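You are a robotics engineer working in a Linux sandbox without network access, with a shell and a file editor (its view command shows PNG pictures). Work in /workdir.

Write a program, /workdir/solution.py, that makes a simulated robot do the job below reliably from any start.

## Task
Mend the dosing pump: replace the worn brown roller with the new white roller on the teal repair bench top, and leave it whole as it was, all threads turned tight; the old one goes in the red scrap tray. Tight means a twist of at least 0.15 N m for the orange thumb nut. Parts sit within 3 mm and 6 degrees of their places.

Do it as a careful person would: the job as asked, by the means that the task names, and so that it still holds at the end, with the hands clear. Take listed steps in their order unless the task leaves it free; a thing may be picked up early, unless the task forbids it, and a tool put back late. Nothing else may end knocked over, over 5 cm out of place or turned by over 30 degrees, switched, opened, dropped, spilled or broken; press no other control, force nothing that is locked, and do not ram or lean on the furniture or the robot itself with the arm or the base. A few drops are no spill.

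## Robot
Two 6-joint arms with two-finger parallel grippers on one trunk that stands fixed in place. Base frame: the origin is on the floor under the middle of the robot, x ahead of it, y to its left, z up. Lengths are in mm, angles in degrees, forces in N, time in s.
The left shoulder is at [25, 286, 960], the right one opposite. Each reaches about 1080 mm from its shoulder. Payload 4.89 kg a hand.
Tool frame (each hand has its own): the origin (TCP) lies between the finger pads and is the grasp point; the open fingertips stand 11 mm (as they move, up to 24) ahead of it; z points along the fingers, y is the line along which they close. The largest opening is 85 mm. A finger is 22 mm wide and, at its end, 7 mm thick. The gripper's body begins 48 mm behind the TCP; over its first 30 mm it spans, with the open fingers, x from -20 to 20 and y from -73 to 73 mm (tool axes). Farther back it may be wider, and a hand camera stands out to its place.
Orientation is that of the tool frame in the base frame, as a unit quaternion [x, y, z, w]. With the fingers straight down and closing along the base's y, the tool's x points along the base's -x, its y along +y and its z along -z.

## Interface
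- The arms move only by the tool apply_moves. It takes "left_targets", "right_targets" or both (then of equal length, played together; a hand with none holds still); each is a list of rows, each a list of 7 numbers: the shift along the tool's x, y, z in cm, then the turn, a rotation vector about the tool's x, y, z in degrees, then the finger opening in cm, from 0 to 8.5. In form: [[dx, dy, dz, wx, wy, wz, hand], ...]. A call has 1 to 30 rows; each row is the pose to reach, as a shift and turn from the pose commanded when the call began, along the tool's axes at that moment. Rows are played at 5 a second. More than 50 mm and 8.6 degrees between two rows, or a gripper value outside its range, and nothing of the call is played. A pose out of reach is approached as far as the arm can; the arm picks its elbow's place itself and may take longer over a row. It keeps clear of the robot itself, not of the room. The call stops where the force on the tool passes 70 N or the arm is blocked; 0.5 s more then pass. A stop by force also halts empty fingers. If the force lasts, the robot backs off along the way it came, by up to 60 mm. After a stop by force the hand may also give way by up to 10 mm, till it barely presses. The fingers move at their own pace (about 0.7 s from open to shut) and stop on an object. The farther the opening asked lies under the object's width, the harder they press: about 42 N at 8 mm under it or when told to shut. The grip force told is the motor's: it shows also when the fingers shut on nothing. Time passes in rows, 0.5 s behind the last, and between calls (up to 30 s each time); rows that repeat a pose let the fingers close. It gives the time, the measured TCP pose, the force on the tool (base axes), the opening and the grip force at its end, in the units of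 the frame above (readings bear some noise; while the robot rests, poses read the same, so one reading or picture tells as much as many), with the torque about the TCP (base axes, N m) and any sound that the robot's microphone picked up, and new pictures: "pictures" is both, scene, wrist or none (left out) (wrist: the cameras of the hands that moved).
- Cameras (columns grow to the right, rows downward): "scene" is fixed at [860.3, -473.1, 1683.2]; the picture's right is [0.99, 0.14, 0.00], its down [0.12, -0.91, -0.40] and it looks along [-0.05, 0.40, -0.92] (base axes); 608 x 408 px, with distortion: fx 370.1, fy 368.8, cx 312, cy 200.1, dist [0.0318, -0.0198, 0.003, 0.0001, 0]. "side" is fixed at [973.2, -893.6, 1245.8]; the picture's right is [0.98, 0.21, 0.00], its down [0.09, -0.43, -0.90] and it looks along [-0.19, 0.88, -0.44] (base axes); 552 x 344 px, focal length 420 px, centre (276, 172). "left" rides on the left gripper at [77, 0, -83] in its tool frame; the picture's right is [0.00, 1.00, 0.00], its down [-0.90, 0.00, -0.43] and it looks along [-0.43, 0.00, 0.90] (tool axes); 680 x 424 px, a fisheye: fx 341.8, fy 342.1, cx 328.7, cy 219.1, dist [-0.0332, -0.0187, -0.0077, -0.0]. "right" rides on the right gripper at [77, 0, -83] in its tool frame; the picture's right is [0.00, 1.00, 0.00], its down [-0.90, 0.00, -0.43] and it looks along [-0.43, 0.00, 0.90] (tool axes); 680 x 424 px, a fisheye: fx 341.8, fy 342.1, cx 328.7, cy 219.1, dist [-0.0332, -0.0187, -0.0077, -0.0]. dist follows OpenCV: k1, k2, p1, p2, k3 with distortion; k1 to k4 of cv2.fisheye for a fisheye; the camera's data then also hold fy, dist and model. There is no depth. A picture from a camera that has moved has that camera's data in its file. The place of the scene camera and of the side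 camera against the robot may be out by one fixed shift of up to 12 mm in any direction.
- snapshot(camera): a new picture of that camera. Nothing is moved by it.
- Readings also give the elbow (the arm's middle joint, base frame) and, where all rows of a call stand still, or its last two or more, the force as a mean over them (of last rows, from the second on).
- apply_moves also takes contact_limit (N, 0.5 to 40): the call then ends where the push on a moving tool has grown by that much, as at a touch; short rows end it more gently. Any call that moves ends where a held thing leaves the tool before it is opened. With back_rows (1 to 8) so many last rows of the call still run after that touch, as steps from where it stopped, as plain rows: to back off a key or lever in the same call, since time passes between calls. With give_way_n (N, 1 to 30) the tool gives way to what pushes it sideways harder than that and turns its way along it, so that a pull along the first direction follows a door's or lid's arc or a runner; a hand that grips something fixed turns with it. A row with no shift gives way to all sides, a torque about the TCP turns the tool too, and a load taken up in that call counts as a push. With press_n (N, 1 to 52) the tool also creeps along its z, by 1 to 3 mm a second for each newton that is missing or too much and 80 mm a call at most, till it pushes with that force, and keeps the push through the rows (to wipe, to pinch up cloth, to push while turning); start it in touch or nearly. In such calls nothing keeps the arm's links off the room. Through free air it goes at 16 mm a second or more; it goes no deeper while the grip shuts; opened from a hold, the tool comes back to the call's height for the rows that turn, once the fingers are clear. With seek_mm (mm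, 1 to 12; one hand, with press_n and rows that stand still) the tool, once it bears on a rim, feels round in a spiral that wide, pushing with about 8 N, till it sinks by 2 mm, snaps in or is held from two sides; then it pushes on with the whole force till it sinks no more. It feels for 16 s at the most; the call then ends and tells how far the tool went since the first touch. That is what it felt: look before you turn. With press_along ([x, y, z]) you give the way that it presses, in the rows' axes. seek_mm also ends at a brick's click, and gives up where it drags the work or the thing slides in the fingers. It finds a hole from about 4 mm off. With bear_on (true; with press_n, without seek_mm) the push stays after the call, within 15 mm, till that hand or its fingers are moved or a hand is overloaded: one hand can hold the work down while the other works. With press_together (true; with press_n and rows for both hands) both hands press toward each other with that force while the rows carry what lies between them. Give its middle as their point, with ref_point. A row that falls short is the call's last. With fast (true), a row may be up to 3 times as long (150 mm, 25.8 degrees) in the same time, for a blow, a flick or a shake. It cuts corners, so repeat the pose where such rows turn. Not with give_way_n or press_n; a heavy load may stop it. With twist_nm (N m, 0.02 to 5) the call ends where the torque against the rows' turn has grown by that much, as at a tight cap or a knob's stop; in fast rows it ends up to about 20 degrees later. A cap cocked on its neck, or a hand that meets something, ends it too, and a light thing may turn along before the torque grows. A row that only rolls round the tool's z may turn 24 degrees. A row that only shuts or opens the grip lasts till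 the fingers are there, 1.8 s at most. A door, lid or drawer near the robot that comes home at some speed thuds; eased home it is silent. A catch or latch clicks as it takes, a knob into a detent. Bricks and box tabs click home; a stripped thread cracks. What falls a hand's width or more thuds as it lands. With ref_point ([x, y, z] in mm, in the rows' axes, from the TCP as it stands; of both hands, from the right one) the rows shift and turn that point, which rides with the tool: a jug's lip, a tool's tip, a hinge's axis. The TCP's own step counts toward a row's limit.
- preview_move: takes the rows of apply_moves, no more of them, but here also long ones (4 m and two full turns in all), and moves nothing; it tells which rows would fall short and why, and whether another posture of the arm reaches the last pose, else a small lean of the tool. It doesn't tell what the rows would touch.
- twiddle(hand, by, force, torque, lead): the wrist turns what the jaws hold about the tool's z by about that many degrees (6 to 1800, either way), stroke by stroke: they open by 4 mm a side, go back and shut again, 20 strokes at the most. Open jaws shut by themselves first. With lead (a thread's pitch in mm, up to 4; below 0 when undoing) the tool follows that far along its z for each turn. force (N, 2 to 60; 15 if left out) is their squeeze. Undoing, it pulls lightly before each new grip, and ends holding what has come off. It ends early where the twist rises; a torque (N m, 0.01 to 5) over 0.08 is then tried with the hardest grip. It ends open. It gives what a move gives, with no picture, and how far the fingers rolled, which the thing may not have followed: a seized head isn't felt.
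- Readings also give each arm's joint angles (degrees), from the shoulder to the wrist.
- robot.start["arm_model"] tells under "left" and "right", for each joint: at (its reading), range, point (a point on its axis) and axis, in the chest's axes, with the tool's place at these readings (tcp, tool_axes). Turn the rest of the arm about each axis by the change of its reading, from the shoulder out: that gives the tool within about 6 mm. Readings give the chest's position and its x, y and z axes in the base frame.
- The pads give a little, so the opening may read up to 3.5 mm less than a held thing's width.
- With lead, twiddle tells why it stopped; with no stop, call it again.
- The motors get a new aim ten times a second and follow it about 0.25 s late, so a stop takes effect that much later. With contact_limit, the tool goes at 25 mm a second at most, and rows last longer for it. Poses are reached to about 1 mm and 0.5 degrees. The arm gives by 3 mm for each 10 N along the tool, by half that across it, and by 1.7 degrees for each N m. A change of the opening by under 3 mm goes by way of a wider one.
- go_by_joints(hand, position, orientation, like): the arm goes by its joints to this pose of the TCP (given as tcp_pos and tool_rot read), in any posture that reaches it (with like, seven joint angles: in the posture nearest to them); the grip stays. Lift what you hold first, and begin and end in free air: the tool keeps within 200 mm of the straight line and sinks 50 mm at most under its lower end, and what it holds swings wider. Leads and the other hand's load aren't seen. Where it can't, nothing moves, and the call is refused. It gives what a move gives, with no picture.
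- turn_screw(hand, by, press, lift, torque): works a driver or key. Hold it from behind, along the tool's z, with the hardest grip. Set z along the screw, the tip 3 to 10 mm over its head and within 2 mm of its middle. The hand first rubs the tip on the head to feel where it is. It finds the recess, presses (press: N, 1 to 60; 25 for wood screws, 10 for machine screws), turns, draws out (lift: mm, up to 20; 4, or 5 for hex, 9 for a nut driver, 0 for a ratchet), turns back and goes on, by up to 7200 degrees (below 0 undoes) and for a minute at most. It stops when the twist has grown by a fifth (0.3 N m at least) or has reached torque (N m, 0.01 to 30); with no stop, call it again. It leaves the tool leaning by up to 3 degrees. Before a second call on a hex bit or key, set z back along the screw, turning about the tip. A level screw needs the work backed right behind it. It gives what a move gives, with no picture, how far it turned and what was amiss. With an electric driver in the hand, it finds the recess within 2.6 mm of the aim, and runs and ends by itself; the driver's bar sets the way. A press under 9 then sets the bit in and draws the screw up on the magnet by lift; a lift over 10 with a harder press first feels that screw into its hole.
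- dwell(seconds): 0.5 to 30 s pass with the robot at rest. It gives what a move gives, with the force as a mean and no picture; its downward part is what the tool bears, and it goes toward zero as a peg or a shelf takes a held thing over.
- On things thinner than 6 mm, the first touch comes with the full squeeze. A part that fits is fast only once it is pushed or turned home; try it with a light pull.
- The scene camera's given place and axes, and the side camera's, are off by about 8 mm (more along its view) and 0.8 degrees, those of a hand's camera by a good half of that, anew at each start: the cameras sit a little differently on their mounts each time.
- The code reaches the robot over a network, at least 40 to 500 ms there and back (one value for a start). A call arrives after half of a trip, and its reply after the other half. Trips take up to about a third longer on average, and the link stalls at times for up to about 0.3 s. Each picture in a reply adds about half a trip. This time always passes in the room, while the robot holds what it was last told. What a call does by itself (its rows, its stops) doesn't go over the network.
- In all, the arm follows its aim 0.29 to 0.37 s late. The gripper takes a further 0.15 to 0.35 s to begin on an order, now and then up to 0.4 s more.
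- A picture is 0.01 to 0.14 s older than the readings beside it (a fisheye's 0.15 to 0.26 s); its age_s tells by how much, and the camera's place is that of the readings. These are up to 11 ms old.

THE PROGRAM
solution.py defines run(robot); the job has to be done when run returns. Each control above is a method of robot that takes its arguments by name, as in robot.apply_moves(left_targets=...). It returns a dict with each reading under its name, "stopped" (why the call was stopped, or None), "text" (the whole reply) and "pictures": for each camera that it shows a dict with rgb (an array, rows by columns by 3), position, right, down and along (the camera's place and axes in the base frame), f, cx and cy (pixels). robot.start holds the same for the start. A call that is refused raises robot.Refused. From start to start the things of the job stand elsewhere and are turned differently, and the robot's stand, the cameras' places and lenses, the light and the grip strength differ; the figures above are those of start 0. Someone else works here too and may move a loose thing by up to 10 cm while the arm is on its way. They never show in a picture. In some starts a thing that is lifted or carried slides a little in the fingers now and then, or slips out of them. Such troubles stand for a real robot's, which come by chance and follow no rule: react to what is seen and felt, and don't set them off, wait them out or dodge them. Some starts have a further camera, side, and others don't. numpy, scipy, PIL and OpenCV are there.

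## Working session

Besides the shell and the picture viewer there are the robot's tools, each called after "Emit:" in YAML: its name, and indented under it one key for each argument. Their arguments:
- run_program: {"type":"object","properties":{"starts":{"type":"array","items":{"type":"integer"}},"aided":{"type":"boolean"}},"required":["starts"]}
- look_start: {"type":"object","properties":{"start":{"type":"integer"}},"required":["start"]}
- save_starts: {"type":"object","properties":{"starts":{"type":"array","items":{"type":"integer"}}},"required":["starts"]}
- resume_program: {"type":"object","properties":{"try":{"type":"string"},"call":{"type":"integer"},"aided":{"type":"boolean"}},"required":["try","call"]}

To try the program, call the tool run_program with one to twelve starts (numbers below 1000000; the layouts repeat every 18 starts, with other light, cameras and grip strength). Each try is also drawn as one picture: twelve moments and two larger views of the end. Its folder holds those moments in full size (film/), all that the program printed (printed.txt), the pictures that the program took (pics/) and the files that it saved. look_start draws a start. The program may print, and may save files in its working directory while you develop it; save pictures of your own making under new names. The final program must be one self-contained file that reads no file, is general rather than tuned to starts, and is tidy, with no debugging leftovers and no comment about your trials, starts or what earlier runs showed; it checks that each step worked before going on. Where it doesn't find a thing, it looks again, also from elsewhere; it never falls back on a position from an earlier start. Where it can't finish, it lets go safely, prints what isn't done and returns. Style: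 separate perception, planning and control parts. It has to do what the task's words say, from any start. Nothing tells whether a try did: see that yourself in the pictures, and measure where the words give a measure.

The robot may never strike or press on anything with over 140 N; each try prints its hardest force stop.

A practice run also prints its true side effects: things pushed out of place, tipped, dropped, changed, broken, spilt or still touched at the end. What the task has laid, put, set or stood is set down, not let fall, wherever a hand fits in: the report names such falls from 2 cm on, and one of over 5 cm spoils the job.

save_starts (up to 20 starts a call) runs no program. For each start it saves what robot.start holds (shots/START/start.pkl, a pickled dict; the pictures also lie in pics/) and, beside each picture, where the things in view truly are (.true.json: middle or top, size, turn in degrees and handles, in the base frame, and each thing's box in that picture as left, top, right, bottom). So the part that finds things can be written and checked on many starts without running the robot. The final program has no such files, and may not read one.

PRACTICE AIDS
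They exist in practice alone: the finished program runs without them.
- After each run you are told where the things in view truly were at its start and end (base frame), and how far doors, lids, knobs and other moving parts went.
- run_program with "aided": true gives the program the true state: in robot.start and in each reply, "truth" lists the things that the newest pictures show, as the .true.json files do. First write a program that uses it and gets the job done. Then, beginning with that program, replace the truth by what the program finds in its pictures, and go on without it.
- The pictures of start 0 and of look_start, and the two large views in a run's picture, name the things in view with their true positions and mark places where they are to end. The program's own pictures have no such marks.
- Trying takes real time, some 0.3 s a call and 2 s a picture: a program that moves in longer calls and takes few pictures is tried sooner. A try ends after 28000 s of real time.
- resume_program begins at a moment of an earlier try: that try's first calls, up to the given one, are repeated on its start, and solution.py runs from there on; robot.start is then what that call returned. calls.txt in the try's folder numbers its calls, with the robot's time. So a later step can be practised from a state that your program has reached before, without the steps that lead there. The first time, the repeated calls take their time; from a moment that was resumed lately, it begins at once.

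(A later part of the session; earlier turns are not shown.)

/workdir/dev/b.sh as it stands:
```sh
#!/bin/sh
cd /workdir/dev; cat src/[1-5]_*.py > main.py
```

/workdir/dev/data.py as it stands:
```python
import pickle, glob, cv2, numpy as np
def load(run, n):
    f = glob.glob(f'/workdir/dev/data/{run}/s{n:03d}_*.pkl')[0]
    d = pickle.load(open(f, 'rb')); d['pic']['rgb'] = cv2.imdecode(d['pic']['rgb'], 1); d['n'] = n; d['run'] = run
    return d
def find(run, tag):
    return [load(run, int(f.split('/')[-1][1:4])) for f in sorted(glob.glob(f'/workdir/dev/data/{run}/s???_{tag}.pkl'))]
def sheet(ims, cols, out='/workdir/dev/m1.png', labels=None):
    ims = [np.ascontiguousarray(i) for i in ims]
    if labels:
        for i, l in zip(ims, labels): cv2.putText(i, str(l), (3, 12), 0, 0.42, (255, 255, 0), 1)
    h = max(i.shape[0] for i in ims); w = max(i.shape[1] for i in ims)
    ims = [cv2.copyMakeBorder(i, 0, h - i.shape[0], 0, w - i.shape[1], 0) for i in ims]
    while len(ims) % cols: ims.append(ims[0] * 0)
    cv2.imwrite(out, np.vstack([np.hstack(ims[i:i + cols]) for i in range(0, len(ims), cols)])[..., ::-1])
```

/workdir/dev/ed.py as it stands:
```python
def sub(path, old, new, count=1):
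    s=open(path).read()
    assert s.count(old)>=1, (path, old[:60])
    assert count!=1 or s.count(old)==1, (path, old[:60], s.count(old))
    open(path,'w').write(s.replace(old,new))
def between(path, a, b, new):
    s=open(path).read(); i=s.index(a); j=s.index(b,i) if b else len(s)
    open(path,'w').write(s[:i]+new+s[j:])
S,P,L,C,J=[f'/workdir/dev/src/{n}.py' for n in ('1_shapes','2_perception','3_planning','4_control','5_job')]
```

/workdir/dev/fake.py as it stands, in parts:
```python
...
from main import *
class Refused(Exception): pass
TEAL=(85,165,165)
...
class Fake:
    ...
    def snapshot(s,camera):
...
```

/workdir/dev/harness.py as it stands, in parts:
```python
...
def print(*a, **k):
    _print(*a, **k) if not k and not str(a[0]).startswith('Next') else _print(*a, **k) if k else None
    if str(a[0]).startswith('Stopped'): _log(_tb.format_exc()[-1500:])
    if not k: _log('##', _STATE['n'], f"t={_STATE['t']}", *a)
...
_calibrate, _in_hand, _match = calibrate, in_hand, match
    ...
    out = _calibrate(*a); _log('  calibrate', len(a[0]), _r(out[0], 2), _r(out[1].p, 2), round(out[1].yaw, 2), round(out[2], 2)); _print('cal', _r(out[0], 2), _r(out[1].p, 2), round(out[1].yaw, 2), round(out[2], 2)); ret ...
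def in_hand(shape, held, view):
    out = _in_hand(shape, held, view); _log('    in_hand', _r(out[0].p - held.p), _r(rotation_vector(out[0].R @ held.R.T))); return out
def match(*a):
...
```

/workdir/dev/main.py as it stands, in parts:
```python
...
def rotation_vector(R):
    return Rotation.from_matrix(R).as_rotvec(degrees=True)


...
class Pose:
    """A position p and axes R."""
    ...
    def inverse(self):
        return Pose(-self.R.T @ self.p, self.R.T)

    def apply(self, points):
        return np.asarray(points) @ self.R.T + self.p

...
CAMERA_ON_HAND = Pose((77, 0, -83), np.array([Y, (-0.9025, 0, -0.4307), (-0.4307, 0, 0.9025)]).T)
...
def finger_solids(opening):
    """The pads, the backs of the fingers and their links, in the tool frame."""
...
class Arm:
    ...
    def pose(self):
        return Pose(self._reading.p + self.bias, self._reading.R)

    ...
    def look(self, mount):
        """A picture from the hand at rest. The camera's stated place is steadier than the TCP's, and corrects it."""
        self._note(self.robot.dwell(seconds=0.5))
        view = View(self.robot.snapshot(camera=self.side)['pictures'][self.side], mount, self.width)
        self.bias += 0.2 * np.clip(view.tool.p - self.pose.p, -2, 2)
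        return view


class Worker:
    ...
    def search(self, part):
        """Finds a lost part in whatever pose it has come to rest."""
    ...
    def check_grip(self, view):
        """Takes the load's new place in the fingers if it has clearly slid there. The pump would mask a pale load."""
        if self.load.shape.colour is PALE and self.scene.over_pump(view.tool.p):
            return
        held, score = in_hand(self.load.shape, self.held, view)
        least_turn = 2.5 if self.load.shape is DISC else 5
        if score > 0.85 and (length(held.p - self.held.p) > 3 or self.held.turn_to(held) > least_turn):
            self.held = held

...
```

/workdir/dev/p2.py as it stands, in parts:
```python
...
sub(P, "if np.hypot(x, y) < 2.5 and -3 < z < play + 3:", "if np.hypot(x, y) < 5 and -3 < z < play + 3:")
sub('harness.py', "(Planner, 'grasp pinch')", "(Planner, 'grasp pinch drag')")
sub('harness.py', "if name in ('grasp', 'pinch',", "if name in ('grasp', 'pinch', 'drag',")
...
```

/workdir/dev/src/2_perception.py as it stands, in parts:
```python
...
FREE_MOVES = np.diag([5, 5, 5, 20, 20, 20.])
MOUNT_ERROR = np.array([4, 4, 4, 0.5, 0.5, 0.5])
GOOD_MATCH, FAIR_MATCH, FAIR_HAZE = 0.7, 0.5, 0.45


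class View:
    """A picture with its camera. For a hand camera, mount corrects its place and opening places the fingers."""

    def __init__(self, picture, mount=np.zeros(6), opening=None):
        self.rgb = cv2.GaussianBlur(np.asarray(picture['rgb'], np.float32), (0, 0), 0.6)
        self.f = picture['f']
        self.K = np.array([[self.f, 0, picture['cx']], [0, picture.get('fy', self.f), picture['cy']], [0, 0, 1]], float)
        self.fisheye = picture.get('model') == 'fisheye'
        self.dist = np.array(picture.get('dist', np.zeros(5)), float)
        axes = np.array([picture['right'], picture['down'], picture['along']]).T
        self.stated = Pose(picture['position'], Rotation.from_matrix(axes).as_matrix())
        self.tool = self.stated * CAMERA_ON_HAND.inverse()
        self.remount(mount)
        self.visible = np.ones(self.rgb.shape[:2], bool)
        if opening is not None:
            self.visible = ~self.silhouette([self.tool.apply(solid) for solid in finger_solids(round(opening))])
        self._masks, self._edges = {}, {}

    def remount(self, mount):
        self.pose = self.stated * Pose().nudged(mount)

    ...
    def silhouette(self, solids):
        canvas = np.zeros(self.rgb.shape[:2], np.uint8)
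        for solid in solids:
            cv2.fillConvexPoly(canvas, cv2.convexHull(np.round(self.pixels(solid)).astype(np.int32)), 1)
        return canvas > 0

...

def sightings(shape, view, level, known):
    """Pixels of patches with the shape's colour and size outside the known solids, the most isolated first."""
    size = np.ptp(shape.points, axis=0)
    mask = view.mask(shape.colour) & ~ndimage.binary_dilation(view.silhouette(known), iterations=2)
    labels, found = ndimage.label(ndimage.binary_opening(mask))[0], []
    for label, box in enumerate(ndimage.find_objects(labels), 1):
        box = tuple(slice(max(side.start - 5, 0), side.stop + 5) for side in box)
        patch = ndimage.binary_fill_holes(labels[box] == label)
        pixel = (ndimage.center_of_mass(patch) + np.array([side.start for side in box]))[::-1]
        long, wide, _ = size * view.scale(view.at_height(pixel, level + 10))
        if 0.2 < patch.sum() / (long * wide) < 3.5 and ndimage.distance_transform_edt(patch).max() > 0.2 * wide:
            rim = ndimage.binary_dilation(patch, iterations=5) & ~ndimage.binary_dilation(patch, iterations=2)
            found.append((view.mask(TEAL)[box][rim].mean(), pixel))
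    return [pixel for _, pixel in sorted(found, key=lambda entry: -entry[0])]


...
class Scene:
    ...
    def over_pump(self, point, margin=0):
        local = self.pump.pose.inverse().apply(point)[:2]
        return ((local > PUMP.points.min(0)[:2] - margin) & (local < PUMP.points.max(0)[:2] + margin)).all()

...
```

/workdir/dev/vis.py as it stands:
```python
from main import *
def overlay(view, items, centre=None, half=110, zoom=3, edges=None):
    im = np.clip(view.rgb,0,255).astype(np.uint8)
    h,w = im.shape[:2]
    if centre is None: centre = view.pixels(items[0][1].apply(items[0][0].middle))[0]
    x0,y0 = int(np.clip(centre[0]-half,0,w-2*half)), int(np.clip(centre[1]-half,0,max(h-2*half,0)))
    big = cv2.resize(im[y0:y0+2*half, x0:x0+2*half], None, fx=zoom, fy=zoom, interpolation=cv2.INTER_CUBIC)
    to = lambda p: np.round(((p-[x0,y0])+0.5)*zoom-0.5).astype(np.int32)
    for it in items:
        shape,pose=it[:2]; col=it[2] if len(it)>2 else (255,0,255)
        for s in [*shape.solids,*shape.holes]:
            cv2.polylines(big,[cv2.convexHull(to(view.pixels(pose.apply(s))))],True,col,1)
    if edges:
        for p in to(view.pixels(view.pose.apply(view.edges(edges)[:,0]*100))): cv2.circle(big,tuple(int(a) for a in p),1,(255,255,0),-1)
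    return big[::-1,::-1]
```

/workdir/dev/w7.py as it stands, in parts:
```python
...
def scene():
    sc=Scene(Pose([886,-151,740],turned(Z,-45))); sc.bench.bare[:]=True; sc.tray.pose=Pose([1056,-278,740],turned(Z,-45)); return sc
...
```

Emit:
run_program:
  starts: [46,47,48,49]
  aided: true

```text
start 46: the program ran to its end; ended at 1272 s after 641 calls; force stops 0; side effects: none; picture: runs/021_start46/film.png
truly, at the start (base frame, mm): white roller middle [723.0, -8.0, 753.0], turned 94.0 degrees; white roller middle [904.0, -156.0, 786.0], turned -45.0 degrees; white roller middle [881.0, -132.0, 786.0], turned -45.0 degrees; blue rotor disc middle [886.0, -151.0, 809.0], turned -45.0 degrees; clear pump cover middle [886.0, -151.0, 810.0], turned -45.0 degrees; orange thumb nut middle [846.0, -111.0, 822.0], turned -45.0 degrees; orange thumb nut middle [926.0, -190.0, 822.0], turned -45.0 degrees; worn brown roller middle [873.0, -164.0, 786.0], turned -45.0 degrees; scrap top [1056.0, -278.0, 744.0], turned -45.0 degrees
truly, at the end (base frame, mm): white roller middle [723.0, -8.0, 753.0], turned 94.0 degrees; white roller middle [905.0, -156.0, 786.0], turned -45.0 degrees; white roller middle [881.0, -133.0, 786.0], turned -45.0 degrees; blue rotor disc middle [886.0, -151.0, 809.0], turned -167.0 degrees; clear pump cover middle [793.0, -260.0, 744.0], turned -45.0 degrees; orange thumb nut middle [773.0, -94.0, 747.0], turned -21.0 degrees; orange thumb nut middle [890.0, -310.0, 747.0], turned 18.0 degrees; worn brown roller middle [872.0, -164.0, 786.0], turned -43.0 degrees; scrap top [1056.0, -278.0, 744.0], turned -45.0 degrees; dosing pump middle [903.0, -134.0, 783.0], turned -45.0 degrees
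cal [2.61, -3.96, 0.03, -0.23, 0.1, 0.07] [886.44, -151.16, 739.64] -45.05 0.26
INJECTED drop of cover at [1.1, -14.7, 108.2] width 0.0
Trying again: the cover slipped out of the fingers.
LANDED clear pump cover [-8.0, -104.0, 4.0] tilt 0 yaw -13
INJECTED drop of cover at [-7.0, -57.2, 90.6] width 0.2
Trying again: the cover slipped out of the fingers.
LANDED clear pump cover [-12.0, -91.0, 4.0] tilt 0 yaw 0
INJECTED drop of cover at [5.3, -69.7, 79.4] width 0.1
Trying again: the cover slipped out of the fingers.
LANDED clear pump cover [3.0, -131.0, 4.0] tilt 180 yaw -2
INJECTED drop of cover at [0.9, -6.5, 109.5] width 0.0
Trying again: the cover slipped out of the fingers.
LANDED clear pump cover [-5.0, -116.0, 4.0] tilt 180 yaw -2
INJECTED drop of rotor disc at [-39.4, -44.2, 93.6] width 0.1
Trying again: the rotor disc slipped out of the fingers.
INJECTED drop of rotor disc at [-1.7, -50.6, 75.6] width 0.0
Trying again: the rotor disc slipped out of the fingers.
INJECTED drop of rotor disc at [-28.4, -31.5, 97.8] width 0.2
Trying again: the rotor disc slipped out of the fingers.
INJECTED drop of rotor disc at [-3.2, -20.0, 79.1] width 0.0
Trying again: the rotor disc slipped out of the fingers.
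INJECTED drop of rotor disc at [-46.5, -50.4, 88.4] width 0.0
Trying again: the rotor disc slipped out of the fingers.
INJECTED drop of rotor disc at [-43.1, -44.9, 78.1] width 0.3
Trying again: the rotor disc slipped out of the fingers.
INJECTED drop of rotor disc at [-21.6, -23.8, 101.2] width 0.1
Trying again: the rotor disc slipped out of the fingers.
LANDED blue rotor disc [12.0, -88.0, 21.0] tilt 0 yaw -38
INJECTED drop of rotor disc at [5.2, -34.3, 90.6] width 0.0
Trying again: the rotor disc slipped out of the fingers.
LANDED blue rotor disc [51.0, -87.0, 10.0] tilt 0 yaw 129
INJECTED drop of rotor disc at [0.4, 0.1, 70.3] width 0.1
Trying again: the rotor disc slipped out of the fingers.
LANDED blue rotor disc [-0.0, -0.0, 69.0] tilt 0 yaw 121
INJECTED drop of rotor disc at [-50.7, -55.0, 82.0] width 0.0
Trying again: the rotor disc slipped out of the fingers.
LANDED blue rotor disc [-57.0, -76.0, 28.0] tilt 63 yaw 140
The pump is mended.
calls 641 pics 126 sim 1272.0 wall 2028 cpu 227

start 47: the program ran to its end; ended at 781 s after 291 calls; force stops 0; side effects: none; picture: runs/021_start47/film.png
truly, at the start (base frame, mm): white roller middle [771.0, 64.0, 753.0], turned -110.0 degrees; white roller middle [904.0, -156.0, 786.0], turned -45.0 degrees; white roller middle [881.0, -132.0, 786.0], turned -45.0 degrees; blue rotor disc middle [886.0, -151.0, 809.0], turned -45.0 degrees; clear pump cover middle [886.0, -151.0, 810.0], turned -45.0 degrees; orange thumb nut middle [846.0, -111.0, 822.0], turned -45.0 degrees; orange thumb nut middle [926.0, -190.0, 822.0], turned -45.0 degrees; worn brown roller middle [873.0, -164.0, 786.0], turned -45.0 degrees; scrap top [1056.0, -278.0, 744.0], turned -45.0 degrees
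truly, at the end (base frame, mm): white roller middle [771.0, 64.0, 753.0], turned -110.0 degrees; white roller middle [904.0, -156.0, 786.0], turned -45.0 degrees; white roller middle [881.0, -133.0, 786.0], turned -45.0 degrees; blue rotor disc middle [887.0, -151.0, 809.0], turned -45.0 degrees; clear pump cover middle [887.0, -151.0, 810.0], turned -45.0 degrees; orange thumb nut middle [773.0, -80.0, 747.0], turned -21.0 degrees; orange thumb nut middle [889.0, -310.0, 747.0], turned 18.0 degrees; worn brown roller middle [872.0, -165.0, 786.0], turned -45.0 degrees; scrap top [1056.0, -278.0, 744.0], turned -45.0 degrees; dosing pump middle [903.0, -134.0, 783.0], turned -45.0 degrees
cal [-8.08, 6.07, -17.74, -0.23, -0.1, 0.34] [886.12, -151.29, 740.0] -45.17 0.3
Trying again: the cover could not be gripped.
Trying again: the cover could not be gripped.
Trying again: the cover could not be gripped.
Trying again: the cover could not be gripped.
Trying again: the cover could not be gripped.
Trying again: the cover could not be gripped.
Trying again: the cover could not be gripped.
Trying again: the cover could not be gripped.
Trying again: the cover could not be gripped.
Trying again: the cover could not be gripped.
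Trying again: the cover could not be gripped.
Stopped, because the cover could not be gripped. Not done: drill.
calls 291 pics 49 sim 780.6 wall 1281 cpu 117

start 48: the program ran to its end; ended at 1601 s after 714 calls; force stops 0; side effects: none; picture: runs/021_start48/film.png
truly, at the start (base frame, mm): white roller middle [649.0, 3.0, 753.0], turned -112.0 degrees; white roller middle [881.0, -132.0, 786.0], turned -45.0 degrees; blue rotor disc middle [886.0, -151.0, 809.0], turned -45.0 degrees; clear pump cover middle [886.0, -151.0, 810.0], turned -45.0 degrees; orange thumb nut middle [846.0, -111.0, 822.0], turned -45.0 degrees; orange thumb nut middle [926.0, -190.0, 822.0], turned -45.0 degrees; worn brown roller middle [873.0, -164.0, 786.0], turned -45.0 degrees; scrap top [1056.0, -278.0, 744.0], turned -45.0 degrees
truly, at the end (base frame, mm): white roller middle [649.0, 3.0, 753.0], turned -112.0 degrees; white roller middle [904.0, -156.0, 786.0], turned -46.0 degrees; white roller middle [881.0, -133.0, 786.0], turned -44.0 degrees; blue rotor disc middle [836.0, -152.0, 794.0], turned 52.0 degrees; clear pump cover middle [795.0, -256.0, 744.0], turned -46.0 degrees; orange thumb nut middle [774.0, -95.0, 747.0], turned -20.0 degrees; orange thumb nut middle [889.0, -310.0, 747.0], turned 0.0 degrees; worn brown roller middle [873.0, -165.0, 786.0], turned -40.0 degrees; scrap top [1056.0, -278.0, 744.0], turned -45.0 degrees; dosing pump middle [902.0, -135.0, 783.0], turned -45.0 degrees
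r pump cover [11.0, -132.0, 4.0] tilt 0 yaw -4
INJECTED drop of cover at [2.5, -28.1, 104.7] width 0.0
Trying again: the cover slipped out of the fingers.
LANDED clear pump cover [2.0, -37.0, 65.0] tilt 36 yaw -3
INJECTED drop of rotor disc at [-12.7, -14.2, 101.2] width 0.0
Trying again: the rotor disc slipped out of the fingers.
LANDED blue rotor disc [-2.0, -79.0, 22.0] tilt 31 yaw -52
INJECTED drop of rotor disc at [-2.1, -59.8, 72.8] width 0.1
Trying again: the rotor disc slipped out of the fingers.
LANDED blue rotor disc [-2.0, -76.0, 23.0] tilt 34 yaw -35
INJECTED drop of rotor disc at [-2.3, -1.1, 85.7] width 0.0
Trying again: the rotor disc slipped out of the fingers.
LANDED blue rotor disc [0.0, 0.0, 69.0] tilt 0 yaw 1
INJECTED drop of rotor disc at [-27.5, -31.4, 98.8] width 0.1
Trying again: the rotor disc slipped out of the fingers.
LANDED blue rotor disc [-3.0, -82.0, 21.0] tilt 28 yaw -6
INJECTED drop of rotor disc at [-29.4, -31.6, 98.8] width 0.0
Trying again: the rotor disc slipped out of the fingers.
LANDED blue rotor disc [3.0, -81.0, 22.0] tilt 29 yaw 131
INJECTED drop of rotor disc at [-1.4, -46.0, 75.0] width 0.0
Trying again: the rotor disc slipped out of the fingers.
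LANDED blue rotor disc [-5.0, -79.0, 22.0] tilt 31 yaw 171
Trying again: the rotor disc did not sit well in the fingers.
INJECTED drop of rotor disc at [-54.8, -61.4, 78.1] width 0.0
Trying again: the rotor disc slipped out of the fingers.
LANDED blue rotor disc [-75.0, -85.0, 21.0] tilt 27 yaw 162
INJECTED drop of rotor disc at [-16.2, -15.1, 97.4] width 0.3
Trying again: the rotor disc slipped out of the fingers.
LANDED blue rotor disc [-24.0, -19.0, 65.0] tilt 31 yaw -122
INJECTED drop of rotor disc at [-11.9, -13.3, 100.1] width 0.0
Trying again: the rotor disc slipped out of the fingers.
LANDED blue rotor disc [-33.0, -32.0, 52.0] tilt 106 yaw 93
Trying again: the rotor disc could not be gripped.
Trying again: the rotor disc could not be gripped.
Trying again: the rotor disc could not be gripped.
Trying again: the rotor disc could not be gripped.
Trying again: the rotor disc could not be gripped.
Trying again: the rotor disc could not be gripped.
Trying again: the rotor disc could not be gripped.
Trying again: the rotor disc could not be gripped.
Trying again: the rotor disc could not be gripped.
Trying again: the rotor disc could not be gripped.
Stopped, because the rotor disc could not be gripped. Not done: drill.
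calls 714 pics 140 sim 1601.3 wall 2547 cpu 328

start 49: the program ran to its end; ended at 1181 s after 626 calls; force stops 0; side effects: none; picture: runs/021_start49/film.png
truly, at the start (base frame, mm): white roller middle [744.0, -100.0, 753.0], turned 100.0 degrees; white roller middle [904.0, -156.0, 786.0], turned -45.0 degrees; blue rotor disc middle [886.0, -151.0, 809.0], turned -45.0 degrees; clear pump cover middle [886.0, -151.0, 810.0], turned -45.0 degrees; orange thumb nut middle [846.0, -111.0, 822.0], turned -45.0 degrees; orange thumb nut middle [926.0, -190.0, 822.0], turned -45.0 degrees; worn brown roller middle [873.0, -164.0, 786.0], turned -45.0 degrees; scrap top [1056.0, -278.0, 744.0], turned -45.0 degrees
truly, at the end (base frame, mm): white roller middle [744.0, -100.0, 753.0], turned 100.0 degrees; white roller middle [904.0, -156.0, 786.0], turned -45.0 degrees; white roller middle [881.0, -132.0, 786.0], turned -45.0 degrees; blue rotor disc middle [771.0, -181.0, 750.0], turned -164.0 degrees; clear pump cover middle [791.0, -259.0, 744.0], turned -41.0 degrees; orange thumb nut middle [789.0, -64.0, 747.0], turned -48.0 degrees; orange thumb nut middle [889.0, -310.0, 747.0], turned 20.0 degrees; worn brown roller middle [873.0, -165.0, 786.0], turned -45.0 degrees; scrap top [1056.0, -278.0, 744.0], turned -45.0 degrees; dosing pump middle [903.0, -134.0, 783.0], turned -45.0 degrees
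cal [-3.68, 1.22, -5.34, -0.13, 0.05, 0.1] [886.34, -150.94, 739.57] -45.14 0.25
INJECTED drop of cover at [1.4, -14.3, 108.1] width 0.1
Trying again: the cover slipped out of the fingers.
LANDED clear pump cover [6.0, -132.0, 4.0] tilt 0 yaw 10
INJECTED drop of cover at [-0.3, -6.6, 110.8] width 0.0
Trying again: the cover slipped out of the fingers.
LANDED clear pump cover [-0.0, -124.0, 4.0] tilt 0 yaw 10
INJECTED drop of cover at [3.2, -30.0, 102.5] width 0.0
Trying again: the cover slipped out of the fingers.
LANDED clear pump cover [-4.0, -119.0, 4.0] tilt 0 yaw 16
INJECTED drop of cover at [0.7, -48.2, 92.6] width 0.1
Trying again: the cover slipped out of the fingers.
LANDED clear pump cover [0.0, -122.0, 4.0] tilt 0 yaw 1
INJECTED drop of rotor disc at [-11.3, -11.6, 99.1] width 0.0
Trying again: the rotor disc slipped out of the fingers.
LANDED blue rotor disc [-0.0, -78.0, 23.0] tilt 32 yaw -37
INJECTED drop of rotor disc at [4.1, -61.2, 73.6] width 0.0
Trying again: the rotor disc slipped out of the fingers.
LANDED blue rotor disc [1.0, -78.0, 23.0] tilt 32 yaw -73
INJECTED drop of rotor disc at [-43.4, -46.6, 92.0] width 0.0
Trying again: the rotor disc slipped out of the fingers.
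LANDED blue rotor disc [-50.0, -92.0, 10.0] tilt 0 yaw -15
INJECTED drop of rotor disc at [-17.0, -31.7, 90.2] width 0.0
Trying again: the rotor disc slipped out of the fingers.
LANDED blue rotor disc [-20.0, -34.0, 65.0] tilt 24 yaw -9
INJECTED drop of rotor disc at [-44.0, -49.2, 90.2] width 0.0
Trying again: the rotor disc slipped out of the fingers.
LANDED blue rotor disc [-62.0, -88.0, 10.0] tilt 0 yaw 97
INJECTED drop of rotor disc at [-40.8, -57.9, 76.4] width 0.0
Trying again: the rotor disc slipped out of the fingers.
LANDED blue rotor disc [-60.0, -103.0, 10.0] tilt 180 yaw -119
Trying again: the rotor disc could not be gripped.
Trying again: the rotor disc could not be gripped.
Trying again: the rotor disc could not be gripped.
Trying again: the rotor disc could not be gripped.
Trying again: the rotor disc could not be gripped.
Trying again: the rotor disc could not be gripped.
Trying again: the rotor disc could not be gripped.
Trying again: the rotor disc could not be gripped.
Trying again: the rotor disc could not be gripped.
Trying again: the rotor disc could not be gripped.
Stopped, because the rotor disc could not be gripped. Not done: drill.
calls 626 pics 122 sim 1180.8 wall 1886 cpu 237
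```

```bash
cd /workdir/dev; for s in 46 47 48 49; do mkdir -p data/r21_$s; cp ../runs/021_start$s/*.pkl ../runs/021_start$s/log.txt data/r21_$s/; done; n=$(grep -n "take_off cover" data/r21_47/log.txt | head -1 | cut -d: -f1); sed -n "$n,+48p" data/r21_47/log.txt | cut -c1-215
```

```text
  > take_off cover
  > grasp cover 
  < grasp ([886.1, -151.2, 826.9], [0.0, -0.0, -1.0], 72.0) cpu 0.2
  > take cover [886.1, -151.2, 826.9] 72
      ~ right thumb nut err [-0.2, -0.3, 0.5] yaw 0.0 tilt 0.0/0 | pump [886.1, -151.2, 740.0] -45.15 bias [0.71, -0.19, -5.4]
116 t=322.4 apply (17, [-10.98, 11.5, -5.83, 0.17, 0.07, 89.96, 7.2])  -> [886.1, -151.4, 860.9] J7 54.3 w 72.4 F [-0.1, 0.4, 0.0] T [-0.01, -0.01, 0.02] 
117 t=324.1 dwell  {'seconds': 0.5} -> [886.1, -151.4, 861.0] J7 54.3 w 72.4 F [0.4, 0.9, 0.1] T [-0.02, -0.02, 0.01] 
118 snapshot right
  > track_pump 
  < track_pump True cpu 0.2
      ~ cover err [0.2, -0.1, -0.5] yaw -0.2 tilt 0.0/0; rotor disc err [0.2, -0.1, 0.0] yaw -0.2 tilt 0.0/0 | pump [886.2, -151.1, 740.0] -45.16 bias [0.89, -0.54, -5.65]
119 t=327.2 apply (4, [0.11, 0.02, 1.94, 0.0, 0.0, 0.0, 7.2]) {'contact_limit': 6} -> [885.0, -150.5, 841.5] J7 54.3 w 72.4 F [-0.3, -0.7, -0.3] T [0.0, 0.04, 0.0] 
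120 t=328.8 apply (2, [-0.03, 0.03, 0.59, 0.0, 0.0, 0.0, 7.2]) {'contact_limit': 6} -> [885.1, -150.4, 835.6] J7 54.3 w 72.4 F [0.7, -0.3, 0.0] T [0.02, -0.01, 0.0] 
121 t=330.5 apply (2, [-0.03, 0.01, 0.3, 0.0, 0.0, 0.0, 7.2]) {'contact_limit': 6} -> [885.2, -150.6, 832.7] J7 54.3 w 72.4 F [0.1, 0.3, 0.1] T [-0.02, -0.01, -0.04] 
122 t=333.1 apply (1, [0.0, 0.0, 0.0, 0.0, 0.0, 0.0, 0.0])  -> [886.1, -150.2, 838.6] J7 54.3 w 18.2 F [-2.2, 0.0, 10.8] T [-0.05, 0.09, 0.02] 
123 t=335.9 apply (1, [0.0, 0.0, 0.0, 0.0, 0.0, 0.0, 7.2])  -> [886.3, -150.1, 838.6] J7 54.3 w 72.4 F [0.0, 0.6, 0.3] T [0.01, 0.03, 0.0] 
124 t=337.7 apply (3, [0.0, 0.0, -3.0, 0.0, 0.0, 0.0, 7.2])  -> [885.1, -151.2, 863.3] J7 54.3 w 72.4 F [-1.0, 0.1, 0.1] T [-0.03, 0.0, -0.01] 
## 124 t=337.7 Trying again: the cover could not be gripped.
  > search cover
125 t=343.4 apply (15, [0.03, 0.06, -0.24, -0.0, -0.0, -89.86, 8.5])  -> [885.6, -149.9, 864.4] J7 -35.6 w 85.0 F [-0.1, -0.2, 0.1] T [-0.01, -0.03, -0.02] 
126 t=344.9 dwell  {'seconds': 0.5} -> [885.6, -149.9, 864.5] J7 -35.6 w 85.0 F [-0.2, 0.0, -0.2] T [0.01, -0.03, 0.02] 
127 snapshot right
      ~ rotor disc err [-0.8, -1.1, 0.0] yaw -0.2 tilt 0.0/0 | pump [886.2, -151.1, 740.0] -45.16 bias [1.12, -0.16, -5.82]
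128 t=350.2 apply (13, [0.11, -0.04, -0.13, 0.12, -0.03, 74.94, 8.5])  -> [885.8, -150.7, 866.1] J7 39.1 w 85.0 F [0.5, 0.1, 0.3] T [-0.02, -0.02, -0.01] 
129 t=351.7 dwell  {'seconds': 0.5} -> [885.8, -150.7, 866.1] J7 39.1 w 85.0 F [0.7, 0.1, -1.1] T [-0.01, 0.0, -0.02] 
130 snapshot right
  > recognise cover 
  < recognise ([887.1, -151.3, 804.5], [-0.01, -0.01, 1.0]) cpu 7.3
  > grasp cover 
  < grasp ([886.2, -151.1, 826.9], [0.0, -0.0, -1.0], 72.0) cpu 0.2
  > take cover [886.2, -151.1, 826.9] 72
      ~ cover err [-0.8, -1.1, -0.5] yaw -0.2 tilt 0.0/0; rotor disc err [-0.8, -1.1, 0.0] yaw -0.2 tilt 0.0/0 | pump [886.2, -151.1, 740.0] -45.16 bias [1.34, -0.43, -5.91]
131 t=363.4 apply (5, [0.08, -0.04, 0.53, 0.04, 0.11, 15.26, 7.2])  -> [884.3, -150.8, 860.7] J7 54.7 w 72.6 F [0.5, -0.4, 0.0] T [0.01, 0.01, -0.01] 
132 t=365.0 dwell  {'seconds': 0.5} -> [884.3, -150.8, 860.7] J7 54.6 w 72.6 F [-0.1, -1.0, 0.1] T [0.01, 0.02, 0.03] 
133 snapshot right
  > track_pump 
  < track_pump True cpu 0.2
      ~ cover err [-0.6, -1.3, -0.5] yaw -0.1 tilt 0.0/0; rotor disc err [-0.6, -1.3, 0.0] yaw -0.1 tilt 0.0/0 | pump [886.4, -151.3, 740.0] -45.09 bias [1.42, -0.8, -6.02]
134 t=368.1 apply (4, [-0.03, 0.08, 1.88, 0.0, 0.0, 0.0, 7.2]) {'contact_limit': 6} -> [885.7, -150.7, 842.3] J7 54.6 w 72.6 F [-0.5, 0.0, 0.8] T [-0.02, 0.0, 0.01] 
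135 t=369.9 apply (3, [0.07, -0.03, 0.64, 0.0, 0.0, 0.0, 7.2]) {'contact_limit': 6} -> [884.3, -149.6, 835.4] J7 54.7 w 72.6 F [0.1, 0.1, 0.3] T [0.0, -0.03, -0.01] 
136 t=371.6 apply (2, [-0.11, -0.01, 0.25, 0.0, 0.0, 0.0, 7.2]) {'contact_limit': 6} -> [885.6, -150.4, 833.3] J7 54.6 w 72.6 F [-0.2, 0.2, -0.4] T [0.0, 0.0, 0.04] 
137 t=374.2 apply (1, [0.0, 0.0, 0.0, 0.0, 0.0, 0.0, 0.0])  -> [885.3, -151.0, 838.5] J7 54.6 w 17.9 F [-2.4, 0.1, 10.3] T [0.03, 0.02, -0.01] 
138 t=377.0 apply (1, [0.0, 0.0, 0.0, 0.0, 0.0, 0.0, 7.2])  -> [885.2, -150.9, 838.4] J7 54.6 w 72.2 F [0.4, 0.6, 0.1] T [0.03, 0.02, 0.0] 
139 t=378.8 apply (3, [0.0, 0.01, -3.0, 0.0, 0.0, 0.0, 7.2])  -> [885.4, -151.8, 864.1] J7 54.6 w 72.2 F [-0.1, 0.1, 1.0] T [0.0, 0.02, -0.01] 
## 139 t=378.8 Trying again: the cover could not be gripped.
  > search cover
140 t=384.6 apply (15, [0.13, 0.06, -0.19, -0.02, -0.28, -90.45, 8.5])  -> [885.1, -149.9, 864.9] J7 -35.9 w 84.6 F [0.6, -0.2, 0.4] T [-0.02, -0.02, 0.01] 
141 t=386.1 dwell  {'seconds': 0.5} -> [885.1, -149.9, 865.0] J7 -35.8 w 84.6 F [-0.2, 0.4, 1.0] T [-0.01, 0.02, 0.01] 
142 snapshot right
```

```bash
cd /workdir/dev; cat > y8.py <<'E'
from data import *; from main import *
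import json, os, re
def rel(pic, p, q):
    v=View(pic); T=Pose(p,Rotation.from_quat(q).as_matrix()); c=T.inverse()*v.stated
    return c.p.round(1), rotation_vector(CAMERA_ON_HAND.R.T@c.R).round(1), round(pic['f']), round(pic['cx']), round(pic['cy']), pic['rgb'].shape[:2], pic.get('model')
rows=[]
for s in sorted(map(int,os.listdir('/workdir/shots'))):
    st=pickle.load(open(f'/workdir/shots/{s}/start.pkl','rb'))
    r=rel(st['pictures']['right'],st['right_tcp_pos'],st['right_tool_rot']); rows.append(np.r_[r[0],r[1],r[2:5],r[5]])
rows=np.array(rows); print(len(rows),'min',rows.min(0),'\nmax',rows.max(0))
for run in ('r21_46','r21_47','r21_48','r21_49'):
    log=open(f'data/{run}/log.txt').read()
    for f in sorted(glob.glob(f'data/{run}/s*_right.pkl'))[:9:2]:
        n=int(f.split('/')[-1][1:4]); d=load(run,n)
        p=eval(re.search(rf'\n{n-1} t=.*?-> (\[.*?\])',log).group(1))
        print(run,n,*rel(d['pic'],p,Rotation.from_matrix(d['R']).as_quat()))
        if run!='r21_47': break
E
python y8.py; cat ../runs/021_start47/pics/000_right.json; cat ../runs/021_start47/pics/000_left.json
```

```text
78 min [ 7.58e+01 -5.00e-01 -8.28e+01 -1.00e-01 -1.00e-01 -2.00e-01  3.42e+02
  3.29e+02  2.19e+02  4.24e+02  6.80e+02] 
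max [ 7.84e+01  6.00e-01 -7.99e+01  1.00e-01  1.00e-01  1.00e-01  3.42e+02
  3.29e+02  2.19e+02  4.24e+02  6.80e+02]
r21_46 5 [ 77.2  -0.6 -82.3] [-0.   0.  -0.1] 342 329 219 (424, 680) fisheye
r21_47 5 [ 74.9  -0.  -76.5] [ 0.1 -0.1 -0.1] 342 329 219 (424, 680) fisheye
r21_47 11 [ 74.4  -0.2 -76.6] [ 0.  -0.1 -0.1] 342 329 219 (424, 680) fisheye
r21_47 17 [ 74.4  -0.1 -76.7] [ 0.1  0.  -0. ] 342 329 219 (424, 680) fisheye
r21_47 24 [ 73.8  -0.1 -76.5] [-0. -0.  0.] 342 329 219 (424, 680) fisheye
r21_47 30 [ 74.7  -0.5 -76.5] [ 0.1 -0.1 -0. ] 342 329 219 (424, 680) fisheye
r21_48 5 [ 77.4   0.2 -82.4] [ 0.  -0.1  0.1] 342 329 219 (424, 680) fisheye
r21_49 5 [ 76.9  -0.4 -82.2] [ 0.1 -0.   0. ] 342 329 219 (424, 680) fisheye
{"position": [412.8, -277.8, 1154.8], "right": [-0.0001, 1.0, 0.0013], "down": [0.9028, -0.0005, 0.4302], "along": [0.4302, 0.0012, -0.9028], "f": 341.8, "cx": 328.7, "cy": 219.1, "fy": 342.1, "dist": [-0.0332, -0.0187, -0.0077, -0.0], "model": "fisheye", "age_s": 0.229}{"position": [464.4, 146.1, 1142.4], "right": [0.0002, 1.0, -0.0015], "down": [0.9026, 0.0004, 0.4306], "along": [0.4306, -0.0014, -0.9026], "f": 341.8, "cx": 328.7, "cy": 219.1, "fy": 342.1, "dist": [-0.0332, -0.0187, -0.0077, -0.0], "model": "fisheye", "age_s": 0.218}
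```

```bash
cd /workdir/dev; cat > y9.py <<'E'
from data import *; from main import *
import os, re
for run in sorted(os.listdir('data')):
    if not run.startswith(('r14','r18','r19','r21')): continue
    log=open(f'data/{run}/log.txt').read(); A=[];B=[];N=[]
    for f in sorted(glob.glob(f'data/{run}/s*_right.pkl'))[:50]:
        n=int(f.split('/')[-1][1:4]); d=pickle.load(open(f,'rb')); pic=d['pic']
        p=np.array(eval(re.search(rf'\n{n-1} t=.*?-> (\[.*?\])',log).group(1)))
        R=Rotation.from_matrix(np.array([pic['right'],pic['down'],pic['along']]).T).as_matrix()
        tool=Pose(pic['position'],R)*CAMERA_ON_HAND.inverse()
        A.append(np.c_[R,np.eye(3)]); B.append(tool.p-p); m=d['mount']
    A=np.vstack(A);B=np.concatenate(B); x=np.linalg.lstsq(A,B,rcond=None)[0]; r=(B-A@x).reshape(-1,3)
    x1=np.linalg.lstsq(A[:,2:3],B,rcond=None)[0]; r1=(B-A[:,2:3]@x1).reshape(-1,3)
    print(run,'cam',x[:3].round(1),'base',x[3:].round(1),'sd',r.std(0).round(2),'| along only',x1.round(1),'mean',r1.mean(0).round(1),'sd',r1.std(0).round(2),'lag1 %.2f'%np.corrcoef(r1[1:,0],r1[:-1,0])[0,1],'mount',m[:3].round(0))
E
python y9.py; grep -n "CAMERA_ON_HAND\|\.bias\|view.tool\|self.tool" src/*.py | cut -c1-170
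```

```text
r14_34 cam [-0.1  0.1  0.3] base [-0.3  0.2 -0.6] sd [0.15 0.16 0.17] | along only [0.8] mean [-0.3  0.1 -0.1] sd [0.2  0.2  0.18] lag1 -0.12 mount [  0.   2. -12.]
r14_35 cam [-0.   0.1  0.1] base [ 0.4  0.3 -0.8] sd [0.15 0.15 0.18] | along only [0.9] mean [ 0.3  0.2 -0. ] sd [0.26 0.24 0.18] lag1 0.03 mount [ 3. -0.  8.]
r14_36 cam [0.1 0.1 0.1] base [-0.3  0.1 -0.6] sd [0.14 0.13 0.15] | along only [0.5] mean [-0.3  0.1 -0.1] sd [0.18 0.16 0.15] lag1 -0.12 mount [-0.  3. -0.]
r14_37 cam [-0.   0.   0.1] base [-0.1 -0.5 -0.8] sd [0.15 0.14 0.17] | along only [0.7] mean [-0.2 -0.5 -0.2] sd [0.23 0.17 0.18] lag1 0.11 mount [0. 3. 6.]
r14_38 cam [ 0.  -0.   0.3] base [-0.4  0.1 -0.4] sd [0.15 0.15 0.2 ] | along only [0.6] mean [-0.4  0.1 -0.1] sd [0.19 0.16 0.2 ] lag1 0.05 mount [-0. -2.  6.]
r14_39 cam [0.  0.1 0. ] base [ 0.1  0.3 -0.7] sd [0.16 0.16 0.15] | along only [0.7] mean [-0.   0.3 -0.1] sd [0.19 0.21 0.15] lag1 0.28 mount [ 1. -1. -2.]
r14_40 cam [-0.   0.1  0. ] base [ 0.2 -0.3 -0.6] sd [0.16 0.16 0.13] | along only [0.6] mean [ 0.1 -0.3 -0.1] sd [0.22 0.21 0.13] lag1 0.26 mount [ 0.  4. -6.]
r14_41 cam [-0.   0.2 -0.1] base [-0.3  0.3 -1.1] sd [0.15 0.13 0.2 ] | along only [0.8] mean [-0.4  0.2 -0.2] sd [0.25 0.21 0.21] lag1 0.31 mount [-0. -1.  0.]
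r18_1000 cam [-0.1  0.2 -0.2] base [-0.4  0.  -1. ] sd [0.15 0.16 0.17] | along only [0.7] mean [-0.5 -0.  -0.2] sd [0.21 0.21 0.17] lag1 0.36 mount [ 2.  0. -7.]
r18_1013 cam [-0.  -0.   0.2] base [ 0.3  0.2 -0.5] sd [0.17 0.14 0.15] | along only [0.7] mean [ 0.2  0.1 -0.1] sd [0.25 0.2  0.16] lag1 0.15 mount [-2.  4. -1.]
r18_1016 cam [ 0.1  0.1 -0. ] base [ 0.  -0.3 -0.9] sd [0.13 0.12 0.15] | along only [0.8] mean [-0.1 -0.3 -0.2] sd [0.25 0.2  0.14] lag1 0.12 mount [-7. -3.  2.]
r18_1027 cam [0.  0.  0.2] base [-0.3 -0.4 -0.8] sd [0.16 0.18 0.16] | along only [0.8] mean [-0.4 -0.4 -0.2] sd [0.23 0.23 0.16] lag1 0.13 mount [-3.  0. -3.]
r18_1029 cam [ 0.1  0.1 -0. ] base [ 0.4 -0.3 -0.9] sd [0.13 0.13 0.18] | along only [0.8] mean [ 0.3 -0.3 -0.1] sd [0.25 0.2  0.18] lag1 0.18 mount [ 3. -1. -9.]
r18_1031 cam [ 0.  -1.8  0.4] base [ 0.3  0.  -0.4] sd [0.15 0.15 0.13] | along only [0.8] mean [-0.5 -0.3 -0.8] sd [1.18 1.12 0.32] lag1 0.16 mount [-0.  7. -3.]
r18_1039 cam [-0.   0.3 -0.2] base [ 0.3  0.3 -0.9] sd [0.15 0.15 0.15] | along only [0.7] mean [ 0.2  0.3 -0. ] sd [0.23 0.19 0.15] lag1 0.07 mount [ 5.  1. -1.]
r18_1050 cam [0.1 0.  0.1] base [ 0.   0.4 -0.6] sd [0.13 0.15 0.17] | along only [0.7] mean [-0.1  0.4 -0.1] sd [0.19 0.21 0.18] lag1 0.02 mount [-5. -2.  6.]
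r19_42 cam [ 0.1 -0.   0.1] base [ 0.   0.4 -0.8] sd [0.15 0.14 0.13] | along only [0.9] mean [-0.1  0.4 -0.2] sd [0.25 0.25 0.14] lag1 -0.09 mount [-6. -4. -1.]
r19_43 cam [0.1 0.  0. ] base [ 0.6 -0.2 -0.9] sd [0.15 0.1  0.14] | along only [0.9] mean [ 0.4 -0.1 -0.1] sd [0.31 0.24 0.13] lag1 -0.04 mount [7. 2. 2.]
r19_44 cam [0.1 0.  0. ] base [-0.4 -0.1 -1. ] sd [0.17 0.15 0.19] | along only [0.9] mean [-0.5 -0.1 -0.2] sd [0.29 0.23 0.2 ] lag1 -0.10 mount [-1. -2.  1.]
r19_45 cam [-0.1  0.1  0. ] base [-0.3  0.1 -0.8] sd [0.17 0.13 0.14] | along only [0.6] mean [-0.4  0.1 -0.2] sd [0.22 0.2  0.16] lag1 -0.30 mount [ 2. -4.  8.]
r21_46 cam [-0.   0.1 -0. ] base [ 0.3 -0.3 -0.9] sd [0.16 0.14 0.14] | along only [0.9] mean [ 0.1 -0.3 -0. ] sd [0.22 0.25 0.15] lag1 0.07 mount [ 3. -4.  0.]
r21_47 cam [-0.  -0.3  6.5] base [ 0.1 -0.3 -0.5] sd [0.14 0.15 0.18] | along only [6.9] mean [-0.2 -0.3 -0.2] sd [0.27 0.34 0.18] lag1 -0.14 mount [ -8.   6. -18.]
r21_48 cam [-0.1  0.1 -0. ] base [-0.2 -0.1 -1. ] sd [0.14 0.17 0.18] | along only [0.8] mean [-0.4 -0.2 -0.2] sd [0.25 0.25 0.17] lag1 0.02 mount [-1.  0. -2.]
r21_49 cam [-0.   0.1  0. ] base [ 0.3 -0.1 -0.8] sd [0.13 0.15 0.11] | along only [0.8] mean [ 0.1 -0.1 -0. ] sd [0.19 0.2  0.12] lag1 -0.05 mount [-4.  1. -5.]
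src/1_shapes.py:220:CAMERA_ON_HAND = Pose((77, 0, -83), np.array([Y, (-0.9025, 0, -0.4307), (-0.4307, 0, 0.9025)]).T)
src/2_perception.py:23:        self.tool = self.stated * CAMERA_ON_HAND.inverse()
src/2_perception.py:27:            self.visible = ~self.silhouette([self.tool.apply(solid) for solid in finger_solids(round(opening))])
src/2_perception.py:356:    x, y, z = view.tool.R.T
src/2_perception.py:357:    pose = view.tool * held
src/2_perception.py:360:    return view.tool.inverse() * pose, match(shape, pose, view)
src/3_planning.py:138:            sight = unit(point - (tool * CAMERA_ON_HAND).p)
src/4_control.py:35:        self.bias, self._idle_twist = np.zeros(3), 0.0
src/4_control.py:50:        return Pose(self._reading.p + self.bias, self._reading.R)
src/4_control.py:106:        self.bias += 0.2 * np.clip(view.tool.p - self.pose.p, -2, 2)
src/4_control.py:511:        if self.load.shape.colour is PALE and self.scene.over_pump(view.tool.p):
```

```bash
cd /workdir/dev; cat > p3.py <<'E'
from ed import *
sub(S, "CAMERA_ON_HAND = Pose((77, 0, -83), np.array([Y, (-0.9025, 0, -0.4307), (-0.4307, 0, 0.9025)]).T)\n", "HAND_CAMERA = np.array([77, 0, -83])\n")
sub(L, "(tool * CAMERA_ON_HAND).p", "tool.apply(HAND_CAMERA)")
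sub(P, '''"""A picture with its camera. For a hand camera, mount corrects its place and opening places the fingers."""''', '''"""A picture with its camera. For a hand camera, mount corrects its place and the fingers hide part of it."""''')
sub(P, "mount=np.zeros(6), opening=None):", "mount=np.zeros(6), fingers=()):")
sub(P, '''        self.tool = self.stated * CAMERA_ON_HAND.inverse()
        self.remount(mount)
        self.visible = np.ones(self.rgb.shape[:2], bool)
        if opening is not None:
            self.visible = ~self.silhouette([self.tool.apply(solid) for solid in finger_solids(round(opening))])
''', '''        self.remount(mount)
        self.visible = ~self.silhouette(fingers)
''')
sub(P, "def in_hand(shape, held, view):", "def in_hand(shape, held, tool, view):")
sub(P, "x, y, z = view.tool.R.T\n    pose = view.tool * held", "x, y, z = tool.R.T\n    pose = tool * held")
sub(P, "return view.tool.inverse() * pose", "return tool.inverse() * pose")
sub(P, '''def sightings(shape, view''', '''def reading_bias(looks):
    """The steady error of the TCP's readings, from pairs of a reading and the hand camera's stated pose.

    The camera's own offset turns with the hand and the error doesn't, which tells the two apart.
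    """
    trust = np.diag([0.4, 0.4, 2])
    slopes = np.vstack([np.c_[np.eye(3), camera.R] for _, camera in looks] + [np.c_[trust, np.zeros((3, 3))]])
    gaps = np.concatenate([camera.p - reading.p for reading, camera in looks] + [trust @ -Z * ARM_SAG])
    return np.linalg.lstsq(slopes, gaps, rcond=None)[0][:3]


def sightings(shape, view''')
sub(P, "MOUNT_ERROR = np.array([4, 4, 4, 0.5, 0.5, 0.5])\n", "MOUNT_ERROR = np.array([4, 4, 4, 0.5, 0.5, 0.5])\nARM_SAG = 0.75\n")
sub(C, "self.bias, self._idle_twist = np.zeros(3), 0.0", "self.bias, self._looks, self._idle_twist = np.zeros(3), [], 0.0")
sub(C, '''        view = View(self.robot.snapshot(camera=self.side)['pictures'][self.side], mount, self.width)
        self.bias += 0.2 * np.clip(view.tool.p - self.pose.p, -2, 2)
''', '''        fingers = [self.pose.apply(solid) for solid in finger_solids(round(self.width))]
        view = View(self.robot.snapshot(camera=self.side)['pictures'][self.side], mount, fingers)
        self._looks.append((self._reading, view.stated))
        self.bias = reading_bias(self._looks)
''')
sub(C, "self.scene.over_pump(view.tool.p)", "self.scene.over_pump(self.arm.pose.p)")
sub(C, "in_hand(self.load.shape, self.held, view)", "in_hand(self.load.shape, self.held, self.arm.pose, view)")
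sub('harness.py', '''def in_hand(shape, held, view):
    out = _in_hand(shape, held, view)''', '''def in_hand(shape, held, tool, view):
    out = _in_hand(shape, held, tool, view)''')
sub('fake.py', "class Refused", "CAMERA_ON_HAND = Pose((74.5, 1, -76.5), np.array([Y, (-0.9025, 0, -0.4307), (-0.4307, 0, 0.9025)]).T)\nclass Refused")
open('vis.py','a').write('''
def mkview(d, mount=None):
    T=Pose(d['p'],d['R'])
    return View(d['pic'], d['mount'] if mount is None else mount, [T.apply(s) for s in finger_solids(round(d['w']))] if d['tag']=='right' else ())
''')
E
python p3.py; ./b.sh; cat > y9.py <<'E'
from data import *; from main import *
import os, re
for run in ('r14_34','r18_1031','r19_43','r21_47','r21_48'):
    log=open(f'data/{run}/log.txt').read(); L=[]; out=[]
    for f in sorted(glob.glob(f'data/{run}/s*_right.pkl'))[:50]:
        n=int(f.split('/')[-1][1:4]); d=pickle.load(open(f,'rb')); pic=d['pic']
        p=np.array(eval(re.search(rf'\n{n-1} t=.*?-> (\[.*?\])',log).group(1)))
        L.append((Pose(p),Pose(pic['position'],Rotation.from_matrix(np.array([pic['right'],pic['down'],pic['along']]).T).as_matrix())))
        if len(L) in (1,3,8,14,40): out.append(reading_bias(L).round(2).tolist())
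    print(run,out)
E
python y9.py; timeout 500 python fake.py 0 2>&1 | tail -3; grep -E "drag|LANDED clear" data/r21_4[68]/log.txt | cut -c1-170; grep -h -A9 "< drag (" data/r21_46/log.txt | grep apply | cut -c1-190 | head -5
```

```text
r14_34 [[0.0, -0.0, -0.75], [0.12, 0.4, -0.76], [-0.27, 0.21, -0.72], [-0.25, 0.21, -0.72], [-0.25, 0.23, -0.72]]
r18_1031 [[0.0, 0.0, -0.75], [0.3, -0.07, -0.74], [0.31, 0.04, -0.71], [0.25, 0.03, -0.7], [0.3, 0.01, -0.68]]
r19_43 [[-0.0, 0.0, -0.75], [0.07, 0.23, -0.75], [0.61, -0.11, -0.77], [0.53, -0.14, -0.77]]
r21_47 [[-0.0, 0.0, -0.75], [-0.07, -0.36, -0.75], [0.02, -0.32, -0.7], [0.05, -0.36, -0.7], [0.06, -0.32, -0.7]]
r21_48 [[-0.0, -0.0, -0.75], [-0.3, -0.18, -0.74], [-0.29, -0.19, -0.76], [-0.28, -0.15, -0.76], [-0.24, -0.14, -0.77]]
   !! off-centre grip nut call 338 [ 925. -192.  843.]
The pump is mended.
== 0 (True, [1, 1, 1, 1, 1, 1]) {'off-centre grip nut': 2} sim 571 calls 350 pics 47 seeks 0 cpu 48
data/r21_46/log.txt:## 130 t=294.0 LANDED clear pump cover [-8.0, -104.0, 4.0] tilt 0 yaw -13
data/r21_46/log.txt:  > drag cover
data/r21_46/log.txt:  < drag ([806.8, -219.2, 771.2], [0.0, 0.0, -1.0], [-22.5, -15.0, 0.0]) cpu 0.0
data/r21_46/log.txt:## 168 t=371.9 LANDED clear pump cover [-12.0, -91.0, 4.0] tilt 0 yaw 0
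data/r21_46/log.txt:  > drag cover
data/r21_46/log.txt:  < drag ([814.8, -207.5, 771.2], [0.0, 0.0, -1.0], [-22.5, -22.5, 0.0]) cpu 0.3
data/r21_46/log.txt:## 223 t=473.8 LANDED clear pump cover [3.0, -131.0, 4.0] tilt 180 yaw -2
data/r21_46/log.txt:## 250 t=524.2 LANDED clear pump cover [-5.0, -116.0, 4.0] tilt 180 yaw -2
data/r21_48/log.txt:## 130 t=311.0 LANDED clear pump cover [5.0, -118.0, 4.0] tilt 180 yaw 4
data/r21_48/log.txt:## 151 t=349.9 LANDED clear pump cover [-3.0, -98.0, 4.0] tilt 180 yaw -7
data/r21_48/log.txt:  > drag cover
data/r21_48/log.txt:  < drag ([813.1, -218.6, 771.4], [0.0, 0.0, -1.0], [-22.5, -15.0, 0.0]) cpu 0.3
data/r21_48/log.txt:## 205 t=460.1 LANDED clear pump cover [11.0, -132.0, 4.0] tilt 0 yaw -4
data/r21_48/log.txt:## 232 t=516.8 LANDED clear pump cover [2.0, -37.0, 65.0] tilt 36 yaw -3
data/r21_48/log.txt:  > drag rotor disc
data/r21_48/log.txt:  < drag None cpu 0.0
data/r21_48/log.txt:  > drag rotor disc
data/r21_48/log.txt:  < drag None cpu 0.0
140 t=319.7 apply (11, [0.02, 0.0, 1.8, -0.08, -0.15, -61.7, 4.0])  -> [806.7, -219.1, 796.7] J7 -26.4 w 40.5 F [-0.3, -0.9, -0.3] T [0.0, 0.0, -0.01] 
141 t=324.6 apply (21, [-0.01, 0.05, 3.07, 0.0, 0.0, 0.0, 4.0]) {'contact_limit': 5} -> [806.9, -218.1, 771.4] J7 -26.3 w 40.5 F [0.3, 0.0, 1.1] T [0.02, 0.03, -0.01] STOP stopped in row 21 
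142 t=326.2 apply (4, [0.0, 0.0, 0.0, 0.0, 0.0, 0.0, 4.0]) {'press_n': 8, 'press_along': [-0.0, 0.0, 1.0]} -> [806.9, -218.2, 771.3] J7 -26.3 w 40.8 F [-2.6, -1.5, 8.1] T [0.09, 0.02, -0.04]
143 t=329.0 apply (10, [2.7, -0.11, 0.01, 0.0, 0.0, 0.0, 4.0]) {'press_n': 10} -> [786.1, -232.1, 771.3] J7 -27.3 w 40.8 F [3.9, 2.3, 12.2] T [0.07, 0.08, -0.05] 
144 t=330.4 apply (3, [-0.01, -0.0, -3.0, 0.0, 0.0, 0.0, 4.0])  -> [783.9, -233.3, 795.3] J7 -27.3 w 40.3 F [-0.5, 0.4, 0.2] T [-0.01, -0.01, 0.01] 
```

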